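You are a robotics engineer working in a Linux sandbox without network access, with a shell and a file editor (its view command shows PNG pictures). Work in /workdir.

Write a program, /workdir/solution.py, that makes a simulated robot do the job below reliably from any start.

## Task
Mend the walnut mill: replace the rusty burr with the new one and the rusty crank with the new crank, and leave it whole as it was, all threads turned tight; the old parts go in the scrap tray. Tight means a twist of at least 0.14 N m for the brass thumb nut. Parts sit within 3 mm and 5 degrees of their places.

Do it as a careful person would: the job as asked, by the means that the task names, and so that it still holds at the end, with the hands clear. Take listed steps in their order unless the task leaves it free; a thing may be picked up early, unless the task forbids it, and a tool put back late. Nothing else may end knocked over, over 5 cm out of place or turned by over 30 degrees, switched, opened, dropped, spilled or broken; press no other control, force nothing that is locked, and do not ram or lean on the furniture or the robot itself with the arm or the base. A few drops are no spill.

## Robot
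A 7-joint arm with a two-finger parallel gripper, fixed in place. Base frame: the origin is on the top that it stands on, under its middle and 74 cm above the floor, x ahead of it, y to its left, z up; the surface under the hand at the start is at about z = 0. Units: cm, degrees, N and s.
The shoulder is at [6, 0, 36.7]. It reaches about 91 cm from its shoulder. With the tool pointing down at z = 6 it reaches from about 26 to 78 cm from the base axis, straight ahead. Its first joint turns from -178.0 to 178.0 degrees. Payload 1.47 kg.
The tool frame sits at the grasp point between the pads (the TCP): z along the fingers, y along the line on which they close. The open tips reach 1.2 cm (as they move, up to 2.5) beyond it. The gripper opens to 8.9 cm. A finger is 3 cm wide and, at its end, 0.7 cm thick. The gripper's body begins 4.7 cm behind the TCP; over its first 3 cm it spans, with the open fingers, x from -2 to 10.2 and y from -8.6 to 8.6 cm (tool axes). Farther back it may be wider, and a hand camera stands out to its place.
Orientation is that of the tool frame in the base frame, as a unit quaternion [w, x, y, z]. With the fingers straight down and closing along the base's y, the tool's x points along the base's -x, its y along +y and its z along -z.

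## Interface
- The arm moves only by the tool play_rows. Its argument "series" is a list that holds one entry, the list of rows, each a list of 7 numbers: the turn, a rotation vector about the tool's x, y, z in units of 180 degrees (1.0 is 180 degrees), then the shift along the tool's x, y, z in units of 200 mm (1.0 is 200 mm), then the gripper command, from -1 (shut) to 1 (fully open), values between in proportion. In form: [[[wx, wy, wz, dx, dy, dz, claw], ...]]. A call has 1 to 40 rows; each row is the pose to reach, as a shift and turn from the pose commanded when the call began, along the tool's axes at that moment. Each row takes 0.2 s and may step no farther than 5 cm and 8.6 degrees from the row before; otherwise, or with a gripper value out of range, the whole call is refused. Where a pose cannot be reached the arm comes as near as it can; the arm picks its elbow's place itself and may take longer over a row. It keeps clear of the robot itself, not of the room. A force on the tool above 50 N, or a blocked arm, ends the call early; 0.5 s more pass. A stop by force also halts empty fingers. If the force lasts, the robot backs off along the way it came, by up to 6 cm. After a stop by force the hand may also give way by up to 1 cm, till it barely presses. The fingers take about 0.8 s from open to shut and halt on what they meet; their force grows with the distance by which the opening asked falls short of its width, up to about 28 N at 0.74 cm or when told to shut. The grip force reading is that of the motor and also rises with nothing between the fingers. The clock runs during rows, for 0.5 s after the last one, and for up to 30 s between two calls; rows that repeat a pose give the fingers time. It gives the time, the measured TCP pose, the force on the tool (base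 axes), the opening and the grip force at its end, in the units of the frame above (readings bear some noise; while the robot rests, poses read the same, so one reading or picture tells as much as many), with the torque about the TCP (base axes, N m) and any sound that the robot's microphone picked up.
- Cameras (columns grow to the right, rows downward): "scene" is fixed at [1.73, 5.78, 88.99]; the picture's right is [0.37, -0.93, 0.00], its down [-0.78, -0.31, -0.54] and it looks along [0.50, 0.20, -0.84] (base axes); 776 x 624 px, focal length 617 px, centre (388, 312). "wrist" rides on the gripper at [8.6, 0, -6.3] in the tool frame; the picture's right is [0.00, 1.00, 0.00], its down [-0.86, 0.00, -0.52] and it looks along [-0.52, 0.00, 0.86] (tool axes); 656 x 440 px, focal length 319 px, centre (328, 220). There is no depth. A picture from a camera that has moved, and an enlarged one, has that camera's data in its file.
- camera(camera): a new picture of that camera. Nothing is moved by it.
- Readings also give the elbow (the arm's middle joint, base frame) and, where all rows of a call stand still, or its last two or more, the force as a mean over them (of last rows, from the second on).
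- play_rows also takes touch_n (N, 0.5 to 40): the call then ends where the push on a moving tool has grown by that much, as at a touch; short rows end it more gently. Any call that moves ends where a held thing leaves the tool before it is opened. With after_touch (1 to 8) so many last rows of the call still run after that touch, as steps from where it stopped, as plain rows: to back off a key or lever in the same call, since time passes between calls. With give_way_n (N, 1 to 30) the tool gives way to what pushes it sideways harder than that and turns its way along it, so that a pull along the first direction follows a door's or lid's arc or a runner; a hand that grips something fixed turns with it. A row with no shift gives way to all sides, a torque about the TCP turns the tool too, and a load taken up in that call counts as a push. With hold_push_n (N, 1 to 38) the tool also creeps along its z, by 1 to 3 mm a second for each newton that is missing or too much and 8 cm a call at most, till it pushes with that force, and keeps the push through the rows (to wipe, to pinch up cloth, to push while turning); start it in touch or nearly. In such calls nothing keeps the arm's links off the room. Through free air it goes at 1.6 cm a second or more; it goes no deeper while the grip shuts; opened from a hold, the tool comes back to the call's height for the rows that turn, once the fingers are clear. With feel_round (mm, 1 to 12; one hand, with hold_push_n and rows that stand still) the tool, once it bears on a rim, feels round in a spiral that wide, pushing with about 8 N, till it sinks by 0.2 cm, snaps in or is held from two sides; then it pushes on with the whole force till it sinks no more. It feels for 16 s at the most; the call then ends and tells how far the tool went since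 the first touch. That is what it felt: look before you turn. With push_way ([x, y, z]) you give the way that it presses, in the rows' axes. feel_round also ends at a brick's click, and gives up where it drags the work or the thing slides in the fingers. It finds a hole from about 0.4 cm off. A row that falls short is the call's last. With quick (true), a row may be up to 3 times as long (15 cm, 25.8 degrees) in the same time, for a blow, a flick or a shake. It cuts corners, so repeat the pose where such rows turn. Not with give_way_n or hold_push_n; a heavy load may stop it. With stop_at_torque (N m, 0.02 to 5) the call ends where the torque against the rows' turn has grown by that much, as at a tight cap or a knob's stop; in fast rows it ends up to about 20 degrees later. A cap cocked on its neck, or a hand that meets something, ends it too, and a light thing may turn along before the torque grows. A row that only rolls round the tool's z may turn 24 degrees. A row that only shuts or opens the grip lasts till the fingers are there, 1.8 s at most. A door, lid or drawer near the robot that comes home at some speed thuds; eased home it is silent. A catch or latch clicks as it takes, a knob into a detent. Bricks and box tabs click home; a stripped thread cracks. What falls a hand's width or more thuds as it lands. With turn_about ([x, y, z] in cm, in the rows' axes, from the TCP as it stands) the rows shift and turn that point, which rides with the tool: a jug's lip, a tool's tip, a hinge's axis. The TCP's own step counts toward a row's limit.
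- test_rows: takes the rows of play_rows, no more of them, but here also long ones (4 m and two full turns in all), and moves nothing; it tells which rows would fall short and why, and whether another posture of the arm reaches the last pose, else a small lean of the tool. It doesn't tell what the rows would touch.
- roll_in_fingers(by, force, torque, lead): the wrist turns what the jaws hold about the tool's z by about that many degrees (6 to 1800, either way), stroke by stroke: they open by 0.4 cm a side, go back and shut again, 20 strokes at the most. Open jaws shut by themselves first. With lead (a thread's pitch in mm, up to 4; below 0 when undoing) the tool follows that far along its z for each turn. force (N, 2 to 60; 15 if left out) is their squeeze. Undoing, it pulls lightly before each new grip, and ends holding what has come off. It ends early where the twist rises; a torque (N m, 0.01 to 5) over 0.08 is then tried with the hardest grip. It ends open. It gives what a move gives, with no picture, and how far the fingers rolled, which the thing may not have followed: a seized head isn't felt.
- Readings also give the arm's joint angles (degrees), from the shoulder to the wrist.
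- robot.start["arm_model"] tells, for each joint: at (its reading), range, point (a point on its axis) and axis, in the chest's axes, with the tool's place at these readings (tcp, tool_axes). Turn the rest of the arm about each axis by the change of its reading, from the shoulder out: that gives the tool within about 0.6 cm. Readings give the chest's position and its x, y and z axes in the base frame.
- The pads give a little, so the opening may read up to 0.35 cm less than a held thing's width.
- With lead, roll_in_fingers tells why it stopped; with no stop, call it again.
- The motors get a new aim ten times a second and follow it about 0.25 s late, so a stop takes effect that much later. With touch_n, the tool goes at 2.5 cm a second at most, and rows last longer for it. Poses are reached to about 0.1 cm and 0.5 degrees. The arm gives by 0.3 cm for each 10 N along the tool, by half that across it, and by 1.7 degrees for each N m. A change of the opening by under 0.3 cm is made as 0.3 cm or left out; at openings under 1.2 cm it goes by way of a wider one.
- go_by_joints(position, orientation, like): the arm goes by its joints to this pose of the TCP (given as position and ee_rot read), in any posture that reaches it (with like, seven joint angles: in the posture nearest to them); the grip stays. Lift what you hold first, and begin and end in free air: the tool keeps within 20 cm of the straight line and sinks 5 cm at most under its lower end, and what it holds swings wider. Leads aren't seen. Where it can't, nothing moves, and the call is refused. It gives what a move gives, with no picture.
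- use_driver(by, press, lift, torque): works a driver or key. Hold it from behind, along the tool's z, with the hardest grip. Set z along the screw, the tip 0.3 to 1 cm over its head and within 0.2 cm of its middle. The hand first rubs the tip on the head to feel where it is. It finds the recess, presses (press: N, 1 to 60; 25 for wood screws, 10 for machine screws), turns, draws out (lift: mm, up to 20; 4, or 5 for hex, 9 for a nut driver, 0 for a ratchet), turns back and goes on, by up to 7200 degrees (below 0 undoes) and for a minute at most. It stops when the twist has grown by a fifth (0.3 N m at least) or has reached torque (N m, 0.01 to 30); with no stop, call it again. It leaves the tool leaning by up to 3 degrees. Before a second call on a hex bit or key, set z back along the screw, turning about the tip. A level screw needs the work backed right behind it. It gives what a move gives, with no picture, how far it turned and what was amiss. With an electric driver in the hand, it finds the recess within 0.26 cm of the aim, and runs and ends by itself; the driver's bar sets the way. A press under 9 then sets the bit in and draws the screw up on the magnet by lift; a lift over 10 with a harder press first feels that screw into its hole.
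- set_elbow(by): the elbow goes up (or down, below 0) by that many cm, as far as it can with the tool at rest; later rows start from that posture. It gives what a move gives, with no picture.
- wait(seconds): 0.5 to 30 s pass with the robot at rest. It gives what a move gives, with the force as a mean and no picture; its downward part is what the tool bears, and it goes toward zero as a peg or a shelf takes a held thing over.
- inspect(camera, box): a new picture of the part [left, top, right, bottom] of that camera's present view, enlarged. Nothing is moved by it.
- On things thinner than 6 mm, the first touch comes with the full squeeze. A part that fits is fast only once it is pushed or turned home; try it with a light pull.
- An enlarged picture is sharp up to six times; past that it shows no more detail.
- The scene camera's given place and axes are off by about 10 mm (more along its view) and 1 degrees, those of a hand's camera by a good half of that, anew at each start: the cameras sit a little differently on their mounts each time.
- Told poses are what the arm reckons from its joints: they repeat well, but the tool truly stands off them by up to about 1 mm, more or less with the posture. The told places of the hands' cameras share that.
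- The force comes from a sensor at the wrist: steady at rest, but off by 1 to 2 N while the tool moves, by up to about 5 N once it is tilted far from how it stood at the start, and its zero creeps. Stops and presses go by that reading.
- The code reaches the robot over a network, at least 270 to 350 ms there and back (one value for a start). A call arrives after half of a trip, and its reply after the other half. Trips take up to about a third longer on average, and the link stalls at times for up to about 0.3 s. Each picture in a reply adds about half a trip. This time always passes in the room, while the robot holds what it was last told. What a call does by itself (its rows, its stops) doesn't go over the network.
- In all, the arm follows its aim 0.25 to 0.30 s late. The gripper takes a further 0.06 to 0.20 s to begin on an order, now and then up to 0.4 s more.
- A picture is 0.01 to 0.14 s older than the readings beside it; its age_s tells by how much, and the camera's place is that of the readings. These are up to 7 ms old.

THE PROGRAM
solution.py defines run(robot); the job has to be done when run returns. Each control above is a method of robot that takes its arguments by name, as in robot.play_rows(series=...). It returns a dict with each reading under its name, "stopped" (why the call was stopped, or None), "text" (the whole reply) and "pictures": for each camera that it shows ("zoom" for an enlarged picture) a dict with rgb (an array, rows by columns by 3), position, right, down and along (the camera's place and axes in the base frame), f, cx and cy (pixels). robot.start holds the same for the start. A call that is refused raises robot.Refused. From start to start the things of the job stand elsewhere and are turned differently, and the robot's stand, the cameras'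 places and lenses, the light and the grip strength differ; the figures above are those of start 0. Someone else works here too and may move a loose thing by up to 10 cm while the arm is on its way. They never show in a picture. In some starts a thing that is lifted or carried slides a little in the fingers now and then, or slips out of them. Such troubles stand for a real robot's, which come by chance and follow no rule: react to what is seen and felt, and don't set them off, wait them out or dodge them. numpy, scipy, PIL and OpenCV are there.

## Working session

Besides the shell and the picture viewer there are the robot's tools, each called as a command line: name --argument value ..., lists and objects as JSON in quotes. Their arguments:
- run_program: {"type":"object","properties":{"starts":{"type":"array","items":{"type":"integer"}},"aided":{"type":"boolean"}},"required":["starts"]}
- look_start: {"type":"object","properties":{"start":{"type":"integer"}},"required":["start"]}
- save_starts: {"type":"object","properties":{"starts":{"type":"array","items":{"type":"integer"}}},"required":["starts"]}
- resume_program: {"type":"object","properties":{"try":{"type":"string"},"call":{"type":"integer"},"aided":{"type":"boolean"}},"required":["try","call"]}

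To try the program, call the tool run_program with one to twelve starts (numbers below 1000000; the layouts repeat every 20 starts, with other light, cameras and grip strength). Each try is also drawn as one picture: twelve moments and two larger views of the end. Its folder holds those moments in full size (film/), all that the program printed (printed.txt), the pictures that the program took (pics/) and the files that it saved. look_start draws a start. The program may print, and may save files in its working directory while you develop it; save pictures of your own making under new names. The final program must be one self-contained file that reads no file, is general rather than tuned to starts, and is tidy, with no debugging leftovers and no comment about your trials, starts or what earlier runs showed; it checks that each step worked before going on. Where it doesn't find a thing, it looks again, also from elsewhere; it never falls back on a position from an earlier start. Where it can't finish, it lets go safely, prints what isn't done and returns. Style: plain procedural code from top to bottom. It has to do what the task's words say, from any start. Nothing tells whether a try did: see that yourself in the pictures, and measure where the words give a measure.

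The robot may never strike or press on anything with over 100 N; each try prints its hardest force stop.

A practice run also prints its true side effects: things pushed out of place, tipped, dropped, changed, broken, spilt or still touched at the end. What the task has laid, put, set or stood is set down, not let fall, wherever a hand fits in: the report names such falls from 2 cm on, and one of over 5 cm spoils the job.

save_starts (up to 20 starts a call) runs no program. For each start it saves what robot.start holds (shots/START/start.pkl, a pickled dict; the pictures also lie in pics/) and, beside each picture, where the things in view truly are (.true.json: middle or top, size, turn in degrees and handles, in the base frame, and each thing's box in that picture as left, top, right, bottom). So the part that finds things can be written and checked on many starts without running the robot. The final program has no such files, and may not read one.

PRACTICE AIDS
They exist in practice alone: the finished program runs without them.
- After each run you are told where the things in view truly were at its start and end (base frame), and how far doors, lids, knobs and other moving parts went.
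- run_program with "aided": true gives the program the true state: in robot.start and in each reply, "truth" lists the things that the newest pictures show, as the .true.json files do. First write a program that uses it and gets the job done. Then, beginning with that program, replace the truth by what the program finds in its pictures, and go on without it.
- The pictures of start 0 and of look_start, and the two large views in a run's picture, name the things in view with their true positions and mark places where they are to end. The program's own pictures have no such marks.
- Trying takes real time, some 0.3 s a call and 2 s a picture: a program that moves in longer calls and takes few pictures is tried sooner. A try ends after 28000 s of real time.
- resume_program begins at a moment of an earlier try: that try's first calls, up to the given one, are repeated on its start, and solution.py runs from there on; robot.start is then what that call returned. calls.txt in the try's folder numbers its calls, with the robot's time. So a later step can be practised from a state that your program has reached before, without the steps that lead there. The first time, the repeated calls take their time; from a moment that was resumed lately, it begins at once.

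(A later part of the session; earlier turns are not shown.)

```bash
cd /workdir && sed -n 451,900p solution.py
```

```text
    for v in views:
        profiles = sample(v.image, project(v, spots)).mean(3)
        score = score + np.sqrt((np.diff(profiles, axis=2) ** 2).sum((2, 3))).sum(1)
    return float(yaws[ndimage.gaussian_filter1d(score, 2, mode="wrap").argmax()])


def fit_burr(view, guess, span=1.2):
    """The middle of the burr's top face and the yaw of its square."""
    _, p, _ = peaks(*match([view], "steel", ring_shape(0.5, 1.05, 2.0), 2.1, guess - 0.3 * UP, span, 0.06), count=1)[0]
    p = find_hole(view, at(p, guess[2]), 0.475)
    R = spin(UP, square_yaw([view], p))
    p, R, share = fit_edges([view], burr_edges(view, p, R), p, R, [0.3, 0.3, 0, 0, 0, 0], (0.1, 0.06))
    return p, bearing(R[:, 0]), share


def fit_crank(views, guess, yaw, span=1.2):
    """The middle of the hub's top face and the yaw of the arm."""
    yaws = yaw + np.arange(-12, 13, 2)
    _, p, yaw = peaks(*match(views[-1:], "steel", crank_shape, 7.5, guess - 0.2 * UP, span, 0.1, yaws), yaws, 1)[0]
    p, R, share = fit_edges(views, crank_edges(), at(p, guess[2]), spin(UP, yaw), [0.5, 0.5, 0, 0, 0, 5])
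    return p, bearing(R[:, 0]), share


# ---------------------------------------------------------------- free room

def ray(view, pixels):
    origin, axes = lens(view)
    d = np.c_[(pixels - view.centre) / view.f, np.ones(len(pixels))] @ axes.T
    return origin, d / np.linalg.norm(d, axis=1, keepdims=True)


def surface_points(views):
    """Points in space that two views agree on."""
    sift, points = cv2.SIFT_create(1500), [np.zeros((0, 3))]
    marks = [sift.detectAndCompute(np.clip(np.exp(v.image[..., 1] - S.wood[0]) * 130, 0, 255).astype(np.uint8), None)
             for v in views]
    for i, j in itertools.combinations(range(len(views)), 2):
        if min(len(marks[i][0]), len(marks[j][0])) < 2 or np.linalg.norm(views[i].origin - views[j].origin) < 8:
            continue
        pairs = [m for m, n in cv2.BFMatcher().knnMatch(marks[i][1], marks[j][1], k=2) if m.distance < 0.8 * n.distance]
        a, u = ray(views[i], np.array([marks[i][0][m.queryIdx].pt for m in pairs]).reshape(-1, 2))
        b, v = ray(views[j], np.array([marks[j][0][m.trainIdx].pt for m in pairs]).reshape(-1, 2))
        n = np.cross(u, v)
        size = np.maximum((n * n).sum(1), 1e-9)
        reach = (np.cross(b - a, v) * n).sum(1) / size
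        points.append((a + u * reach[:, None])[(abs(n @ (b - a)) < 0.25 * np.sqrt(size)) & (size > 0.02)])
    return np.vstack(points)


def leaning_board(points):
    """The plane z = ax + by + c of a large sloping face, such as a leaflet's, and the points on it."""
    points = points[(points[:, 2] > 2) & (points[:, 2] < 32)]
    rows, best = np.c_[points[:, :2], np.ones(len(points))], np.zeros(len(points), bool)
    for three in np.random.default_rng(0).integers(0, max(len(points), 1), (400 * (len(points) > 30), 3)):
        plane = np.linalg.lstsq(rows[three], points[three, 2], rcond=None)[0]
        on = abs(rows @ plane - points[:, 2]) < 0.7
        if on.sum() > best.sum() and 0.4 < np.hypot(*plane[:2]) < 4:
            best = on
    if best.sum() < 30:
        return None, None
    return np.linalg.lstsq(rows[best], points[best, 2], rcond=None)[0], points[best]


def map_room(views, known):
    """Maps the distance to whatever stands round the mill, apart from the known things.

    A line of sight that ends on bare bench runs through free room.
    """
    S.corner = np.round(at(S.mill, 0)) - [60, 60, 0]
    cells = S.corner + np.moveaxis(np.mgrid[:121, :121, :30], 0, -1)
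    free, seen = np.zeros((2, *cells.shape[:3]), bool)
    for v in views:
        patches, _ = ndimage.label(ndimage.binary_opening(ndimage.binary_closing(stuff(v, "wood") > 0.5, iterations=2), iterations=3))
        bench = (patches > 0) & (np.bincount(patches.ravel())[patches] > 2500)
        values = sample(np.where(bench, 2, 1).astype(np.float32), project(v, cells))
        free |= values > 1.9
        seen |= values > 0.9
    ground = cells[:, :, 0]
    standing = ndimage.binary_opening(~free[..., 0] & (post_distance(ground, known) > 1.5), np.ones((3, 3)))
    heights = ((seen & ~free) * np.arange(1, 31)).max(2) * ndimage.binary_dilation(standing) + 0.0
    heights[standing] = np.maximum(heights[standing], 1)
    by_robot = np.linalg.norm(ground, axis=-1) < 27
    heights[by_robot] = np.minimum(heights, 10)[by_robot]
    heights[box(ground[..., 0], ground[..., 1] - 4, 29, 37)] = 11      # the arm keeps this clear of its own base
    plane, on_it = leaning_board(surface_points(views))
    if plane is not None:
        near = spatial.cKDTree(on_it[:, :2]).query(ground[..., :2])[0] < 14
        heights[near] = np.minimum(heights, np.maximum(ground[..., :2] @ plane[:2] + plane[2] + 0.5, 1))[near]
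    S.room = ndimage.distance_transform_edt(np.arange(60) >= heights[..., None])


def post_distance(points, posts):
    """The distance to the nearest of some upright cylinders, each given as x, y, radius and top."""
    posts = np.reshape(posts, (-1, 4))
    beside = np.linalg.norm(points[..., None, :2] - posts[:, :2], axis=-1) - posts[:, 2]
    return np.hypot(np.maximum(beside, 0), np.maximum(points[..., None, 2] - posts[:, 3], 0)).min(-1, initial=99)


def posts_of(name):
    """A rough outline of a known thing where it stands now."""
    p, yaw = S.places[name]
    if name in S.tumbled:
        local = [(x, y, 0.5, p[2] + z) for x, y, z in S.tumbled[name]]
    elif name == "mill":
        base = [(x, y, 2.0, 1.6) for x in (-4.6, -2, 2, 4.6) for y in (-3.1, 0, 3.1)]
        local = [(0, 0, 5.5, 12.7), (0, 0, 1.5, 16.3), (0, -4.8, 1.9, 5.5), *base]
    elif name == "tray":
        local = [(x, y, 0.7, 2.9) for x in np.linspace(-9.2, 9.2, 15) for y in np.linspace(-6.7, 6.7, 11)
                 if abs(x) > 9 or abs(y) > 6.5]
    elif "crank" in name:
        local = [(0, 0, 1.9, p[2]), (3, 0, 1.3, p[2]), (5.5, 0, 1.3, p[2]), (8.4, 0, 1.3, p[2] + 3.4)]
    elif "burr" in name:
        local = [(0, 0, 1.1, p[2]), (0, 0, 2.2, p[2] - 5)]
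    else:
        local = [(0, 0, 1.5, p[2])]
    return [(*(p + spin(UP, yaw) @ [x, y, 0])[:2], radius, top) for x, y, radius, top in local]


def room_at(points, ignore=()):
    """The distance from each point to the nearest thing on the bench."""
    mapped = ndimage.map_coordinates(S.room, np.moveaxis(points - S.corner, -1, 0), order=1, mode="nearest") - 0.5
    return np.minimum(mapped, post_distance(points, [c for name in S.places if name not in ignore for c in posts_of(name)]))


@functools.lru_cache
def hand_points(gap, spacing=2.2):
    """Points on the outside of the fingers, their links, the camera, the body and the wrist, in the tool frame."""
    half, tip = gap / 2, tip_length(gap)
    blocks = [((-1.5, 1.5), (half, half + 0.9), (tip, tip - 1.2)), ((-1.6, 1.6), (half, half + 2.0), (0, -2.5)),
              ((-2, 2), (0, 5.9 + 0.31 * gap), (-4.4, -8)), ((4, 10.3), (0, 4.8), (-4.7, -10)),
              ((-6.1, -2), (0, 3.5), (-6.5, -12)), ((-3.8, 3.8), (0, 5.4), (-5, -19)), ((-5.5, 5.5), (0, 5.5), (-19, -31))]
    points = np.array([p for block in blocks for p in itertools.product(
        *[np.linspace(a, b, int(abs(b - a) / spacing) + 2) for a, b in block])])
    return np.vstack([points, points * [1, -1, 1]])


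# ---------------------------------------------------------------- seeing fallen parts

def turned(x, *rings):
    return np.vstack([circle(radius, z, 14)[:, :3] for radius, z in rings]) + [x, 0, 0]


def block(xs, width, zs):
    return np.array(list(itertools.product(xs, (-width / 2, width / 2), zs)), float)


def solids_of(name):
    """The convex pieces of a part, in its own frame; the last one is its hole."""
    if name == "nut":
        return [turned(0, (1.5, 0), (1.5, -1.3)), turned(0, (1.0, -1.2), (1.0, -1.9)), turned(0, (0.43, 0), (0.43, -1.9))]
    if "burr" in name:
        return [turned(0, (1.1, -0.9), (1.1, -5.4)), turned(0, (1.2, -5.3), (2.2, -8.7)),
                block((-0.7, 0.7), 1.4, (0, -1)), turned(0, (0.47, 0), (0.47, -8.7))]
    return [block((-1.4, 1.4), 2.8, (0, -1.1)), block((1.3, 9.1), 1.6, (-0.5, -1.1)),
            turned(KNOB, (0.6, -0.6), (1.17, 1.0), (1.17, 2.6), (0.7, 3.4)), block((-0.79, 0.79), 1.58, (0, -1.1))]


@functools.lru_cache
def model_of(name):
    """Points on a part's edges, with the edge's run and both faces' normals, and points on its faces."""
    hulls, edges, faces = [spatial.ConvexHull(s) for s in solids_of(name)], [], []
    rng = np.random.default_rng(0)
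    for hull in hulls:
        for i, corners in enumerate(hull.points[hull.simplices]):
            normal = hull.equations[i, :3]
            area = np.linalg.norm(np.cross(corners[1] - corners[0], corners[2] - corners[0])) / 2
            faces += [(rng.dirichlet([1, 1, 1]) @ corners, normal) for _ in range(int(area * 2.5 + rng.random()))]
            for k, j in enumerate(hull.neighbors[i]):
                a, b = np.delete(corners, k, axis=0)
                count = int(np.linalg.norm(b - a) / 0.8) + 1
                if j > i and normal @ hull.equations[j, :3] < 0.999:
                    edges += [(a + (b - a) * (t + 0.5) / count, (b - a) / count, normal, hull.equations[j, :3]) for t in range(count)]
    edges, faces = np.array(edges, np.float32), np.array(faces, np.float32)

    def outside(points):
        return np.all([(points @ h.equations[:, :3].T + h.equations[:, 3]).max(1) > -0.02 for h in hulls[:-1]], axis=0)

    metal = (faces[:, 0, 2] < 0.01) & (np.hypot(*faces[:, 0, :2].T) > 0.5)
    return edges[outside(edges[:, 0])], faces[outside(faces[:, 0]) & metal]


def material_of(name):
    return {"nut": "brass", "new": "steel", "rusty": "rust"}[name.split()[0]]


def clues(view, name, point, blur):
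    """A shrunk view, with its match to the part's material and the strength of its edges in eight directions."""
    fine = 26 if name == "nut" else 13
    scale = fine * np.linalg.norm(point - view.origin) / view.f
    small = types.SimpleNamespace(**{**vars(view), "f": view.f * scale, "centre": (view.centre + 0.5) * scale - 0.5})
    small.image = cv2.resize(view.image, None, fx=scale, fy=scale, interpolation=cv2.INTER_AREA)
    dx, dy = (ndimage.gaussian_filter(small.image, (0.7, 0.7, 0), order) for order in ((0, 1, 0), (1, 0, 0)))
    slopes = [ramp(np.linalg.norm(dx * s - dy * c, axis=2), 0.02, 0.14) for c, s, _ in map(way, np.arange(8) * 22.5)]
    small.slopes = ndimage.gaussian_filter(slopes - 0.7 * np.roll(slopes, 4, axis=0), (0, blur, blur))
    small.colour = ndimage.gaussian_filter(stuff(small, material_of(name)), blur)
    return small


def likeness(views, name, p, Q):
    """How well the part's colour and edges fit the views at each of many poses, and what share of its edges is seen."""
    model = model_of(name)
    edges, faces = (np.einsum("nij,mkj->knmi", Q.astype(np.float32), m, optimize=True) for m in model)
    on_edges, on_faces = edges[0] + p[:, None], faces[0] + p[:, None]
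    colour = area = sharp = length = 0
    for v in views:
        sight = p - v.origin
        sight = (sight / np.linalg.norm(sight, axis=1, keepdims=True))[:, None]
        shown = np.maximum(-(faces[1] * sight).sum(2), 0)
        if material_of(name) == "steel":
            # Steel is pale only where it does not mirror the bench.
            shown = shown * ramp(sight[..., 2] + 2 * shown * faces[1, ..., 2], -0.1, 0.3)
        colour, area = colour + (shown * sample(v.colour, project(v, on_faces))).sum(1), area + shown.sum(1)
        one, other = (edges[2] * sight).sum(2) < 0, (edges[3] * sight).sum(2) < 0
        pixels, run = project(v, on_edges), edges[1] @ v.axes[:, :2]
        shown = ((one != other) | one & ((model[0][:, 2] * model[0][:, 3]).sum(1) < 0.5)) * np.linalg.norm(run, axis=2)
        sector = np.round(np.arctan2(run[..., 1], run[..., 0]) * 8 / np.pi).astype(int) % 8
        x, y = np.moveaxis(np.clip(pixels + 0.5, 0, np.array(v.colour.shape[::-1]) - 1).astype(int), -1, 0)
        sharp, length = sharp + (shown * v.slopes[sector, y, x]).sum(1), length + shown.sum(1)
    lowest = on_edges[..., 2].min(1)
    afloat = 4 * np.maximum(-lowest, 0) + 2 * np.clip(lowest, 0, 1)
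    return (0.28 * (colour - 0.4 * area) + sharp - 0.1 * length) / len(views) - afloat, sharp / length * (colour > 0.25 * area)


def fit_fallen(views, name, point, seed=0):
    """The pose of a part that lies anyhow near a point, and the share of its edges that is seen."""
    model, rng = model_of(name), np.random.default_rng(seed)
    spots = point + np.moveaxis(np.mgrid[-5:5:0.3, -5:5:0.3, -5:5:0.3], 0, -1).reshape(-1, 3)
    levels = [[clues(v, name, point, blur) for v in views] for blur in (3.6, 1.5, 0.5)]
    seen = np.sort([sample(v.colour, project(v, spots)) for v in levels[1]], axis=0)
    weight = (seen[:2].mean(0) ** 3 + 1e-6) * (spots[:, 2] > 0) * np.exp(-((spots - point) ** 2).sum(1) / 12)
    count = 6000
    tilt = rng.choice([0, 0, 0, 90, 90, 90, 100, 170, 180, 45, 135], count) + rng.normal(0, 6, count)
    Q = Rotation.from_euler("ZX", np.c_[rng.uniform(0, 360, count), tilt * rng.choice([-1, 1], count)], degrees=True).as_matrix()
    Q[::3] = Rotation.from_quat(rng.normal(size=(count, 4))[::3]).as_matrix()
    anchor = model[1][rng.integers(len(model[1]), size=count), 0]
    p = spots[rng.choice(len(spots), count, p=weight / weight.sum())] - np.einsum("nij,nj->ni", Q, anchor)
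    middle = model[1][:, 0].mean(0)
    score = np.concatenate([likeness(levels[0], name, p[i:i + 500], Q[i:i + 500])[0] for i in range(0, count, 500)])
    for level, keep, shift, turn, rounds in [(0, 60, 0.6, 14, 5), (1, 24, 0.25, 8, 8), (2, 8, 0.1, 3, 10), (2, 2, 0.04, 1.5, 10)]:
        best = np.argsort(-score)[:keep]
        p, Q = p[best], Q[best]
        for _ in range(rounds):
            size = np.tile(np.linspace(0, 1.3, 14), keep)[:, None]
            p, Q = np.repeat(p + Q @ middle, 14, axis=0), np.repeat(Q, 14, axis=0)
            Q = Rotation.from_rotvec(rng.normal(0, turn, p.shape) * size, degrees=True).as_matrix() @ Q
            p = p + rng.normal(0, shift, p.shape) * size - Q @ middle
            score, share = likeness(levels[level], name, p, Q)
            best = score.reshape(keep, 14).argmax(1) + 14 * np.arange(keep)
            p, Q, score, share = p[best], Q[best], score[best], share[best]
    return p[score.argmax()], Q[score.argmax()], float(share[score.argmax()])


def fresh_spots(name, views):
    """Where on the bench the part's material has turned up since the first survey, best first."""
    cells = at(S.mill, 0) + np.moveaxis(np.mgrid[-52:52:0.5, -52:52:0.5, 1:10:1.25], 0, -1)
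    kind, fresh = material_of(name), []
    known = [[(*S.mill[:2], 5.5, 12.7), (*S.mill[:2], 1.5, NUT_TOP)]]
    known += [posts_of(other) for other in S.places if other not in ("mill", "tray", name) and material_of(other) == kind]
    for now, before in zip(views, S.first_survey):
        seen = stuff(now, kind)
        for posts in known:
            outline = np.vstack([circle(r + 0.5, z, 12)[:, :3] + [x, y, 0] for x, y, r, top in posts for z in (top, max(top - 6, 0))])
            cv2.fillConvexPoly(seen, cv2.convexHull(project(now, outline).astype(np.int32)), 0)
        change = sample(seen, project(now, cells)) - sample(ndimage.maximum_filter(stuff(before, kind), 5), project(before, cells))
        fresh.append(ndimage.gaussian_filter(np.maximum(change, 0), (2, 2, 0)))
    fresh = np.sort(fresh, axis=0)
    score, found = (fresh[-2] + fresh[:-2].sum(0) / 2) * (1 - 0.01 * cells[..., 2]), []
    while score.max() > 0.15 and len(found) < 3:
        found.append(cells[np.unravel_index(score.argmax(), score.shape)])
        score[np.linalg.norm((cells - found[-1])[..., :2], axis=-1) < 9] = 0
    return found


# ---------------------------------------------------------------- looking and travelling

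def snap(camera="wrist"):
    return view_of(S.robot.camera(camera=camera)["pictures"][camera], camera == "wrist")


def zoom(point, radius):
    """An enlarged picture from the hand camera of what lies within radius of a point."""
    p, R = pose_of(S.reply)
    eye = types.SimpleNamespace(**{**vars(S.eye), "origin": p + R @ S.eye.origin, "axes": R @ S.eye.axes})
    size = np.array(eye.image.shape[1::-1])
    half = size * np.clip(eye.f * radius / np.linalg.norm(point - eye.origin) / size[1], 1 / 12, 0.5) * 1.15
    middle = np.clip(project(eye, point), np.minimum(half, size / 2), np.maximum(size - half, size / 2))
    corners = np.clip([middle - half, middle + half], 0, size).round().astype(int)
    return view_of(S.robot.inspect(camera="wrist", box=corners.ravel().tolist())["pictures"]["zoom"])


def kind_of(name):
    return name.split()[-1]


def held_points():
    """Points on the outside of the held part, in the tool frame."""
    return S.held.offset + model_of(S.held.name)[0][::4, 0] @ S.held.turn.T if S.held else np.zeros((0, 3))


def ease(p, R, gap, ignore=()):
    """The least of the hand's distance from other things and the arm's reach to spare."""
    margin = reach_margin(p, R)
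    return margin if margin < 0 else min(1 + margin, room_at(p + hand_points(gap) @ R.T, ignore).min())


def travel(p, R):
    """Takes the hand up, across and down to a pose, as low as leaves room for it and what it holds."""
    body = np.vstack([hand_points(max(S.gap, S.reply["finger_gap"])), held_points()])
    low = held_points() @ S.R.T
    floor = 2.5 - low[:, 2].min(initial=-2.5)
    options = [(a, b) for a in [S.p[2], *np.arange(S.p[2] + 4, 48, 4)] for b in [p[2], *np.arange(p[2] + 4, 48, 4)]
               if min(a, b) >= min(floor, p[2], 30) or apart(p, S.p) < 1]
    best = None
    for a, b in sorted(options, key=lambda o: sum(o) + 0.1 * abs(o[0] - o[1])):
        poses = [(at(S.p, a), S.R)] + arc((at(S.p, a), S.R), (at(p, b), R))
        room = min(2.5 + 2 * reach_margin(*pose) for pose in poses[1:])
        if best is None or room > best[0]:
            room = min(room, room_at(np.array([q + body @ Q.T for q, Q in poses[::2] + poses[-1:]])).min())
        if best is None or room > best[0]:
            best = room, a, poses[1:]
        if room >= 2.5:
            break
    _, a, poses = best
    rise = [(at(S.p, z), S.R) for z in np.arange(S.p[2] + 2, a + 0.1, 2)]
    top = poses[-1][0][2]
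    sink = [(at(p, z), R) for z in np.arange(top - 2, p[2] - 0.1, -2)]
    play(rise + rise[-1:] + poses + poses[-1:] * bool(sink) + sink)
    if S.reply["stopped"]:
        raise Trouble("the arm met something on its way")


def go(p, R):
    """Travels to a pose; an arm that is twisted, or keeps falling short, is first unfolded in free air."""
    for stuck in (False, False, True, False, True):
        raise_elbow()
        joints = np.abs(S.reply["joint angles"])
        if stuck or joints[2] > 50 or joints[4] > 130:
            if stuck or joints[1] > 7:
                travel(S.lookout, hand(S.azimuth + polar(S.p, S.R)[3]))
            else:
                move(S.p + 4 * UP, step=2)
            with contextlib.suppress(S.robot.Refused):
                unfold(S.p, S.R)
        travel(p, R)
        q, Q = pose_of(S.reply)
        if np.linalg.norm(q - p) < 0.6 and np.degrees(Rotation.from_matrix(Q.T @ R).magnitude()) < 3:
            return raise_elbow()
    raise Trouble("the arm did not get where it was sent")


def survey(centre, azimuth):
    """Pictures from six places high above the bench."""
    views = []
    for out, across, pitch in [(-8, 0, 22), (-8, 16, 22), (12, 16, 34), (12, 0, 34), (12, -16, 34), (-8, -16, 22)]:
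        swing(centre + out * way(azimuth) + across * way(azimuth + 90), hand(azimuth, pitch))
        views.append(snap())
    return views


def look_until(what, find, views):
    """The best that a finder finds in the views; while it finds nothing, surveys from other places are added."""
    for aside in (25, -25):
        if not find(views):
            move(at(S.p, S.lookout[2]))
            views += survey(SHOULDER + spin(UP, aside) @ (S.lookout - SHOULDER), S.azimuth + aside)
    for best in find(views):
        return best
    raise Trouble(f"the {what} is nowhere to be seen")


def on_bench(found, least):
    """Those finds that are good enough and lie on open bench."""
    return [f for f in found if f[0] > least and room_at(at(f[1], 1.5)[None], ignore=list(S.places))[0] > 0]


def search(name, views, centre, span):
    """Where a loose part might be in the views, best first."""
    centre = at(centre, HEIGHT[kind_of(name)])
    if name == "nut":
        return on_bench(find_nut(views, centre, span), 0.4)
    if name == "new burr":
        return [f for f in on_bench(find_burr(views, centre, span), 0.45) if apart(f[1], S.mill) > 7]
    return on_bench(find_crank(views, centre - 0.3 * UP, span), 0.35)


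def look_closely(name):
    """Measures a loose part where it is believed to be; tells whether it is there."""
    p, yaw = S.places[name]
    if name == "nut":
        found, share = fit_nut(zoom(p, 3.2), p)
    elif name == "new burr":
        found, yaw, share = fit_burr(zoom(p, 2.6), p)
    else:
        found, yaw, share = fit_crank([zoom(p + 2.5 * way(yaw), 5.5)], p, yaw)
    if share > 0.7:
        S.places[name] = at(found, p[2]), yaw
    return share > 0.7


def find_again(name):
    """Looks round from here for a part that is not where it was."""
    p = S.places[name][0]
    found = search(name, [snap()], p, 16)
    if not found:
        raise Lost(name, p, "is not where it was")
    S.places[name] = at(found[0][1], p[2]), found[0][2]


# ---------------------------------------------------------------- handling parts

def grip_pose(name, grip, place=None):
    """The hand's pose for a grip, given as the spot on the part, the hand's yaw on it and its pitch."""
    p, yaw = place or S.places[name]
    spot, turn, pitch = grip
    along, depth, back = {"nut": (0, 1.0, 2.0), "shaft": (0, 1.7, 1.7), "hub sides": (0, 0.35, 1.95),
                          "hub ends": (0, 0, 2.03), "knob": (KNOB, -1.9, 1.3)}[spot]
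    R = hand(turn + (yaw if "crank" in name else 0), pitch)
    return p + along * way(yaw) - depth * UP - back * R[:, 2], R


OPENING = {"nut": 4.2, "shaft": 3.6, "hub sides": 4.0, "hub ends": 3.6, "knob": 3.8}
WIDTH = {"nut": 2.9, "shaft": 2.15, "hub sides": 2.8, "hub ends": 2.8, "knob": 2.35}


def grip_worth(name, grip, ignore=()):
    p, R = grip_pose(name, grip)
    room = ease(p, R, OPENING[grip[0]], (name, *ignore))
    return min(room, 2.5) - 0.02 * abs(grip[2]) - 0.002 * abs(polar(p, R)[3])


def all_round(spot, pitches):
    return [(spot, turn, pitch) for turn in range(0, 360, 15) for pitch in pitches]


def touch(z, force=3, step=0.15):
    """Goes down slowly, at most to z; tells whether something stopped it."""
    return bool(move(at(S.p, z), step=step, touch_n=force)["stopped"])


def take_hold(name, p, Q, width):
    """Shuts the fingers on a part whose pose and width are known; tells whether they have it."""
    opening, aimed = S.gap, S.R.T @ (p - S.p)
    gap = fingers(0, hold=2)
    if abs(gap - width) > 0.3:
        fingers(opening)
        return False
    q, R = pose_of(S.reply)
    offset = R.T @ (p - q)
    offset[1] = aimed[1]
    S.held = types.SimpleNamespace(name=name, width=gap, opening=opening, offset=offset, turn=R.T @ Q)
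```

```bash
cd /workdir && sed -n 901,1320p solution.py
```

```text
    S.places.pop(name, None)
    S.origin[name] = p
    return True


def let_go():
    held, S.held = S.held, None
    fingers(held.opening, hold=1)


def held_pose():
    p, R = pose_of(S.reply)
    return p + R @ S.held.offset, R @ S.held.turn


def carrying(p, Q):
    """The hand's pose that gives the held part this pose."""
    R = Q @ S.held.turn.T
    return p - R @ S.held.offset, R


def held_face():
    """The edges on the held part's top face, as the hand camera sees them now."""
    view = zoom(held_pose()[0], 2.4)
    view.origin, view.axes, side = S.eye.origin, S.eye.axes, np.array([0, 1, 0])
    x, y = np.mgrid[-2:2:0.025, -2:2:0.025][..., None]
    face = sample(view.image, project(view, S.held.offset + x * np.cross(S.held.turn[:, 2], side) + y * side))
    return np.minimum(np.linalg.norm([ndimage.gaussian_gradient_magnitude(face[..., c], 1.5) for c in range(3)], axis=0), 0.12)


def has_slid():
    """Tells whether the held part has moved in the fingers since it was gripped."""
    rim = 36 if "crank" in S.held.name else 50
    scores = cv2.matchTemplate(held_face(), S.held.face[rim:-rim, rim:-rim], cv2.TM_CCOEFF_NORMED)
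    shift = (np.array(np.unravel_index(scores.argmax(), scores.shape)) - rim) * 0.025
    return abs(shift[0]) > 0.17


def pick_up(name, grips):
    """Picks a loose part off the bench with the best of the grips; False where none of them fits."""
    for _ in range(5):
        grip = max(grips, key=lambda g: grip_worth(name, g))
        if grip_worth(name, grip) < 0.3:
            return False
        S.gap = OPENING[grip[0]]
        planned, R = grip_pose(name, grip)
        go(planned + 13 * UP, R)
        if not look_closely(name):
            find_again(name)
            continue
        p, R = grip_pose(name, grip)
        move(p + 3.5 * UP, R, step=2.5)
        if not look_closely(name) or apart(grip_pose(name, grip)[0], p) > 0.5:
            move(S.p + 10 * UP)
            continue
        p, R = grip_pose(name, grip)
        move(p + 3.0 * UP, R)
        if grip[0] == "hub ends":
            down = touch(p[2] - 0.5, force=2, step=0.12) and abs(S.p[2] - p[2]) < 0.35
            move(at(p, S.reply["position"][2] + 0.08))
        else:
            down = not touch(p[2], force=4, step=0.3)
        top, yaw = S.places[name]
        if down and take_hold(name, top, spin(UP, bearing(R[:, 0]) if name == "nut" else yaw), WIDTH[grip[0]]):
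            S.held.face = held_face()
            move(S.p + 2 * UP, step=0.5)
            return True
        move(S.p + 10 * UP, step=2)
    raise Lost(name, S.places[name][0], "could not be picked up")


def set_down(top, Q):
    """Lowers the held part until it rests in this pose, and lets go."""
    name = S.held.name
    p, R = carrying(top, Q)
    if apart(p, S.p) > 0.5 or S.p[2] < p[2] + 2:
        go(p + 4 * UP, R)
    move(p + 1.8 * UP, R, step=2)
    if not touch(p[2] - 1.0):
        raise Trouble(f"the {name} met nothing to rest on")
    move(at(S.p, S.reply["position"][2] + 0.05))
    S.places[name] = at(held_pose()[0], top[2]), bearing(Q[:, 0])
    let_go()
    move(S.p + 5 * UP, step=1.5)


def free_spot(grips=(), up=UP):
    """A pose on open bench near the mill for the held part, with up on top, where one of the grips can take it again."""
    name, level, options = S.held.name, Rotation.align_vectors([UP], [up])[0].as_matrix(), []
    height = -(np.vstack(solids_of(name)) @ up).min()
    for radius, angle, yaw in itertools.product((14, 18, 23), range(0, 360, 20), range(0, 360, 30)):
        top, Q = at(S.mill + radius * way(angle), height), spin(UP, yaw) @ level
        p, R = carrying(top, Q)
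        if reach_margin(p, R) > 1.5 and 24 < apart(top, SHOULDER) < 62 and not in_tray(top, -3):
            room = room_at(p + held_points() @ R.T).min()
            awkward = 0.002 * abs(polar(p, R)[3]) + 0.1 * abs(apart(top, SHOULDER) - 45) * (up[2] < 0.9)
            awkward += 0.2 * max(30 - apart(p, SHOULDER), 0)
            options.append((min(room, 7) / 2 - 0.03 * apart(p, S.p) - awkward, top, yaw, Q))
    best = None
    for score, top, yaw, Q in sorted(options, key=lambda o: -o[0])[:80]:
        again = max([ease(*grip_pose(name, g, (top, yaw)), OPENING[g[0]]) for g in grips], default=3)
        room = min(ease(*carrying(top, Q), S.held.opening), again, 3)
        if room > 1 and (best is None or score + room > best[0]):
            best = score + room, top, Q
    if best is None:
        raise Trouble(f"no free spot for the {name}")
    return best[1:]


def in_tray(p, margin):
    middle, yaw = S.places["tray"]
    x, y, _ = (p - middle) @ spin(UP, yaw)
    return abs(x) < 9.2 - margin and abs(y) < 6.7 - margin


def tray_spots(name):
    """Places and yaws for a part inside the tray, each with the room that it leaves for the burr."""
    middle, tray_yaw = S.places["tray"]
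    grid = np.array([[x, y, 0] for x in np.arange(-6, 6.1, 1) for y in np.arange(-3.6, 3.7, 0.9)])
    tops = at(middle, 0.4 + HEIGHT[kind_of(name)]) + grid @ spin(UP, tray_yaw).T
    room = room_at(tops * [1, 1, 0] + UP, [name]) - 2.2
    if "burr" in name:
        return [(top, yaw, min(r, 2.5)) for top, r in zip(tops, room) if r > 0.5 for yaw in range(0, 360, 15)]
    reach = np.array([reach_margin(at(top, 9), hand(bearing(top - SHOULDER), 24)) for top in tops])
    spots = []
    for top, yaw in itertools.product(tops[::2], tray_yaw + np.arange(0, 360, 15)):
        if in_tray(top, 2.7) and in_tray(top + KNOB * way(yaw), 2.2):
            posts = [(*(top + r * way(yaw))[:2], 1.9 - 0.07 * r, 9) for r in np.linspace(0, KNOB, 5)]
            left = np.minimum.reduce([room, reach + 0.5, post_distance(tops, posts) - 2.2]).max()
            spots.append((top, yaw, 3 * min(left, 1.0) + 0.5 * min(left, 2.5) - 2))
    return spots


def best_in_tray(name, offset, turn, opening):
    """The easiest of the tray's spots for a part held this way."""
    options, tips = [], np.array([[x, y * (opening / 2 + 0.9), 2.4] for x in (-1.5, 1.5) for y in (-1, 1)])
    for top, yaw, score in tray_spots(name):
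        R = spin(UP, yaw) @ turn.T
        p = top - R @ offset
        if all(in_tray(tip, 0.7) or tip[2] > 4 for tip in p + tips @ R.T) and reach_margin(p, R) > 0:
            options.append((score + min(reach_margin(p, R), 2) - 0.002 * abs(polar(p, R)[3]), top, yaw, p, R))
    options = sorted(options, key=lambda o: -o[0])[:40]
    return max([(score + 3 * min(ease(p, R, opening, [name]) - 1, 0.3), top, yaw)
                for score, top, yaw, p, R in options], key=lambda o: o[0], default=(-99, None, None))


def check_tray():
    """Looks whether the tray still stands where it did, and follows it if not."""
    middle, yaw = S.places["tray"]
    view = snap()
    x, y = np.meshgrid(*[np.arange(-25, 25, 0.5)] * 2)
    pixels = project(view, at(middle, 2) + np.stack([x, y, 0 * x], -1) @ spin(UP, yaw).T)
    red, wood = sample(stuff(view, "red"), pixels), sample(stuff(view, "wood"), pixels)
    misplaced = red[~box(x, y, 22, 17)].sum() + wood[box(x, y, 16.5, 11.5)].sum()
    if misplaced < 30 and red.sum() > 150:
        return True
    go(S.lookout, hand(S.azimuth, 31))
    _, found, new_yaw = look_until("scrap tray", lambda views: find_tray(views, middle, 25), survey(S.lookout, S.azimuth))
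    turn = wrap(new_yaw - yaw, 180)
    for name, (p, own_yaw) in [place for place in S.places.items() if in_tray(place[1][0], 0)]:
        S.places[name] = found + spin(UP, turn) @ (p - middle), own_yaw + turn
    return False


def scrap():
    """Sets the held part down in the tray, and looks whether it is there."""
    name = S.held.name
    for _ in range(3):
        _, top, yaw = best_in_tray(name, S.held.offset, S.held.turn, S.held.opening)
        if top is None:
            break
        p, R = carrying(top, spin(UP, yaw))
        go(at(p, max(p[2] + 5, 14)), R)
        if check_tray():
            set_down(top, spin(UP, yaw))
            view, faces = zoom(top, 6), top + model_of(name)[1][:, 0] @ spin(UP, yaw).T
            if sample(stuff(view, "rust"), project(view, faces)).mean() < 0.2:
                raise Lost(name, top, "is not to be seen in the tray")
            return
    raise Trouble(f"found no room in the tray for the {name}")


def take_for_scrap(name, grips, sag=0):
    """Takes an old part off the spindle or the bench with a grip that also reaches into the tray."""
    top, yaw = S.places[name]
    on_mill = top[2] > 12

    def frame(grip):
        return spin(UP, yaw if "crank" in name else grip[1]) @ spin([0, 1, 0], sag)

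    def worth(grip):
        p, R = grip_pose(name, grip)
        here = grip_worth(name, grip, ["mill"] * int(on_mill))
        return -99 if here < 0.3 else here + best_in_tray(name, R.T @ (top - p), R.T @ frame(grip), OPENING[grip[0]])[0]

    grip = max(grips, key=worth)
    if worth(grip) < -90:
        raise Trouble(f"no grip takes the {name} to the tray")
    p, R = grip_pose(name, grip)
    S.gap = OPENING[grip[0]]
    go(p + 6 * UP, R)
    move(p + 2.5 * UP, step=2)
    if touch(p[2], force=4, step=0.3) or not take_hold(name, top, frame(grip), WIDTH[grip[0]]):
        raise Lost(name, top, "could not be gripped")
    move(at(S.p, p[2] + 1.5), step=0.3)
    if on_mill:
        move(at(S.p, p[2] + SPINDLE_TOP + 1.5 - (top[2] - HEIGHT[kind_of(name)])), step=1.0)


def lower_onto(yaw, rim, seat, step):
    """Lowers the held part over the spindle, from the rim down onto its seat; tells whether it got there.

    Where it meets the rim, it is tried a step aside.
    """
    height, deep = HEIGHT[kind_of(S.held.name)], rim - seat > 2
    for y, x in sorted(itertools.product((0, 1, -1), (0, 1, -1, 2, -2)), key=np.linalg.norm):
        offset = step * spin(UP, bearing(S.R[:, 0])) @ [x, y, 0]
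        p, R = carrying(at(S.mill, rim + height) + offset, spin(UP, yaw))
        move(p + 0.35 * UP, R, step=0.5, hold=1)
        if has_slid():
            break
        stopped = touch(p[2] - 0.7, step=0.1)
        if not stopped and deep:
            stopped = touch(p[2] - (rim - seat) + 0.8, force=8, step=0.4)
        if not stopped:
            touch(p[2] - (rim - seat) - 0.6, force=6 if deep else 3, step=0.12)
        under = held_pose()[0][2] - height
        if under < seat + (1.2 if deep else 0.3):
            return True
        move(at(S.p, max(S.p[2], p[2]) + 0.5), step=0.5)
    move(S.p + 1.5 * UP, step=0.5)
    return False


# ---------------------------------------------------------------- the nut

def stroke(angle, per_row=24, hold=0, **options):
    """Turns the hand about the spindle, following the thread while it holds the nut."""
    n = int(abs(angle) / per_row) + 1
    rise = PITCH * angle / 360 * (S.gap == 0)
    poses = [(S.p + rise * k / n * UP, spin(S.R[:, 2], -angle * k / n) @ S.R) for k in range(1, n + 1)]
    return play(poses + poses[-1:] * hold, **options)


def on_thread():
    """Pulls lightly at the nut and tells whether the thread holds it."""
    z = S.p[2]
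    for lift in (0.35, 0.6):
        pull = S.weightless - move(at(S.p, z + lift), step=0.12, hold=3)["mean force"][2]
        if pull > 2.5:
            move(at(S.p, z))
            return True
    return False


def remove_nut():
    S.gap = OPENING["nut"]
    go(at(S.mill, 21), hand(bearing(S.mill - SHOULDER) - 145))
    move(at(S.mill, NUT_TOP + 3.2))
    if touch(NUT_TOP + 1.0, force=4, step=0.3):
        raise Trouble("the fingers do not get round the nut")
    S.weightless = move(hold=3)["mean force"][2]
    for count in range(14):
        if not take_hold("nut", at(S.mill, S.p[2] - 1.0), spin(UP, bearing(S.R[:, 0])), WIDTH["nut"]):
            raise Lost("nut", S.mill, "is not on the spindle")
        stroke(290)
        if count >= 3 and not on_thread():
            move(S.p + 2 * UP, step=0.5)
            return set_down(*free_spot(all_round("nut", [0])[::3]))
        let_go()
        stroke(-290)
    raise Trouble("the nut does not come off")


def start_nut():
    """Brings the nut onto the spindle and gives it a first turn; tells whether the thread has taken it.

    Where it has not, it is tried a step aside.
    """
    Q = spin(UP, bearing(S.mill - SHOULDER) + 145)
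    for aside in [(0, 0, 0), (0.1, 0, 0), (0, 0.1, 0), (-0.1, 0, 0), (0, -0.1, 0)]:
        p, R = carrying(at(S.mill, SPINDLE_TOP + HEIGHT["nut"]) + Q @ aside, Q)
        go(p + 2 * UP, R)
        S.weightless = move(hold=3)["mean force"][2]
        move(p + 0.6 * UP, R, step=0.5, hold=1)
        if has_slid() or not touch(p[2] - 0.7, step=0.1):
            move(at(S.p, p[2] + 2), step=0.5)
            break
        move(at(S.p, S.reply["position"][2] - 0.08))
        stroke(-290, 12)
        if on_thread():
            return True
        move(at(S.p, p[2] + 2), step=0.5)
    return False


def tighten():
    """Turns the nut down, stroke by stroke, until it bears the twist at rest."""
    top = at(S.mill, SPINDLE_TOP + HEIGHT["nut"] - 0.1)
    for _ in range(16):
        let_go()
        move(at(S.mill, top[2] + 1.0), hand(bearing(S.R[:, 0])))
        stroke(145 - wrap(bearing(S.R[:, 0]) - bearing(S.mill - SHOULDER)))
        idle = move(hold=2)["moment"][2]
        if not take_hold("nut", top, np.eye(3), WIDTH["nut"]):
            raise Lost("nut", top, "is not on the spindle")
        if stroke(-260, 12, stop_at_torque=0.12)["stopped"]:
            twists = []
            while len(twists) < 32 and max(twists, default=0) < TWIST + 0.08:
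                twists.append(stroke(-1.3, hold=1)["moment"][2] - idle)
            if np.mean(twists[-3:]) > TWIST or twists[-1] > TWIST + 0.08:
                return top[2]
        else:
            top[2] -= PITCH * 260 / 360
    let_go()
    raise Trouble("the nut does not get tight")


def fit_the_nut():
    grips = all_round("nut", [0])
    if S.setbacks:
        crank_yaw(SAG)
    for _ in range(5):
        if not pick_up("nut", grips):
            raise Lost("nut", S.places["nut"][0], "lies where the hand cannot get at it")
        if start_nut():
            break
        set_down(*free_spot(grips))
    else:
        raise Trouble("the nut does not take the thread")
    height = tighten()
    let_go()
    move(S.p + 5 * UP, step=1.5)
    if height > NUT_TOP + 0.35:
        raise Trouble("the nut binds before it is down on the crank")


# ---------------------------------------------------------------- the steps

def look_round():
    """Finds the mill, the tray and the new parts, and maps the free room."""
    scene = view_of(S.robot.start["pictures"]["scene"], on_hand=False)
    aim = scene.origin + scene.axes[:, 2] * (12 - scene.origin[2]) / scene.axes[2, 2]
    S.azimuth = bearing(aim - SHOULDER)
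    S.lookout = at(SHOULDER + np.clip(apart(aim, SHOULDER), 36, 44) * way(S.azimuth), 45)
    move(at(S.p, S.lookout[2]))
    move(S.lookout)
    unfold(S.lookout, hand(S.azimuth, 31))
    views = survey(S.lookout, S.azimuth)
    S.first_survey = list(views)
    measure_wood(views)
    _, guess, _ = look_until("mill", lambda views: find_nut_on_mill(views, S.lookout), views)
    outward, close = bearing(guess - SHOULDER), []
    swing(at(guess, 38), hand(outward))
    for z, turn, aside in [(32, 0, 0), (32, 0, 10), (32, 0, -10), (32, 120, 0), (22, 120, 0), (22, 0, 0), (22, -120, 0), (32, -120, 0)]:
        swing(at(guess, z) + aside * way(outward + 90), hand(outward + turn))
        close.append(zoom(guess, 3.0 if z < 25 else 4.2))
        if z > 25 and not aside:
            views.append(snap())
    S.mill = calibrate(close, guess)
    if S.mill is None:
        raise Trouble("the nut on the mill cannot be made out")
    S.yaw, _ = crank_direction(views[6:] + close, S.mill)
    _, middle, yaw = look_until("scrap tray", lambda views: find_tray(views, S.mill, 50), views)
    S.places = {"mill": (S.mill, S.yaw), "tray": (middle, yaw)}
    known = [(*S.mill[:2], 9, 1)] + [(*(middle + a * way(yaw))[:2], 9, 1) for a in (-4, 0, 4)]
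    map_room(views, known)
    for name in ("new burr", "new crank"):
        _, p, yaw = look_until(name, lambda views: search(name, views, S.mill, 50), views)
        S.places[name] = at(p, HEIGHT[kind_of(name)]), yaw
    map_room(views, known + posts_of("new crank"))
    S.places["rusty crank"] = at(S.mill, SHOULDER_TOP + 1.25), S.yaw


def look_at_crank(height):
    """An enlarged picture of the crank on the mill, from above."""
    go(at(S.mill, height), hand(S.yaw + 180 * (abs(wrap(S.yaw - bearing(S.mill - SHOULDER))) > 90)))
    return zoom(at(S.mill + 3 * way(S.yaw), SHOULDER_TOP + 1), 6)


def remove_crank():
    top, _ = S.places["rusty crank"]
    if top[2] > 12:
        yaw, share = crank_direction([look_at_crank(27)], S.mill - 0.5 * UP)
        if share < 0.55:
            raise Lost("rusty crank", top, "is not to be seen on the mill")
        S.places["rusty crank"] = top + 0.1 * way(yaw), yaw
        take_for_scrap("rusty crank", [("hub sides", turn, pitch) for turn in (0, 180) for pitch in (0, 10, -10, 20, -20, 30)], SAG)
    else:
        take_for_scrap("rusty crank", [("knob", turn, pitch) for turn in range(0, 360, 45) for pitch in (0, 15, 30)])
    scrap()


def remove_burr():
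    top, _ = S.places.setdefault("rusty burr", (at(S.mill, BURR_TOP), 0))
    turns = bearing(top - SHOULDER) + np.array([0] if top[2] > 12 else [0, 70, -70, 140, -140])
    take_for_scrap("rusty burr", [("shaft", turn, pitch) for turn in turns for pitch in (0, 12, -12, 24, -20)])
    scrap()


def measure_square():
    """The yaw of the square on the seated burr, seen from two sides."""
    seated, views = at(S.mill, BURR_TOP), []
    for turn in (-70, 70):
        yaw = bearing(S.mill - SHOULDER) + turn
        go(at(S.mill - 4 * way(yaw), 20), hand(yaw))
        views.append(zoom(seated, 2.2))
    edges = np.vstack([circle(1.1, -0.9), square(1.4, 0)])
    p, R, share = fit_edges(views, edges, seated, spin(UP, square_yaw(views, seated)), [0.2, 0.2, 0.3, 0, 0, 0], (0.15, 0.08, 0.05))
    if share < 0.45 or abs(p[2] - BURR_TOP) > 0.3:
        raise Lost("new burr", seated, "is not to be seen on its seat")
    return S.yaw + wrap(bearing(R[:, 0]) - S.yaw, 90)


def fit_the_burr():
    grips, seated = all_round("shaft", [0, 10, -10, 20, -20]), at(S.mill, BURR_TOP)
    for _ in range(5):
        if not pick_up("new burr", grips):
            raise Lost("new burr", S.places["new burr"][0], "stands where the hand cannot get at it")
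        yaw = min(S.yaw + 1.5 + np.arange(0, 360, 90), key=lambda y: abs(polar(*carrying(seated, spin(UP, y)))[3]))
```

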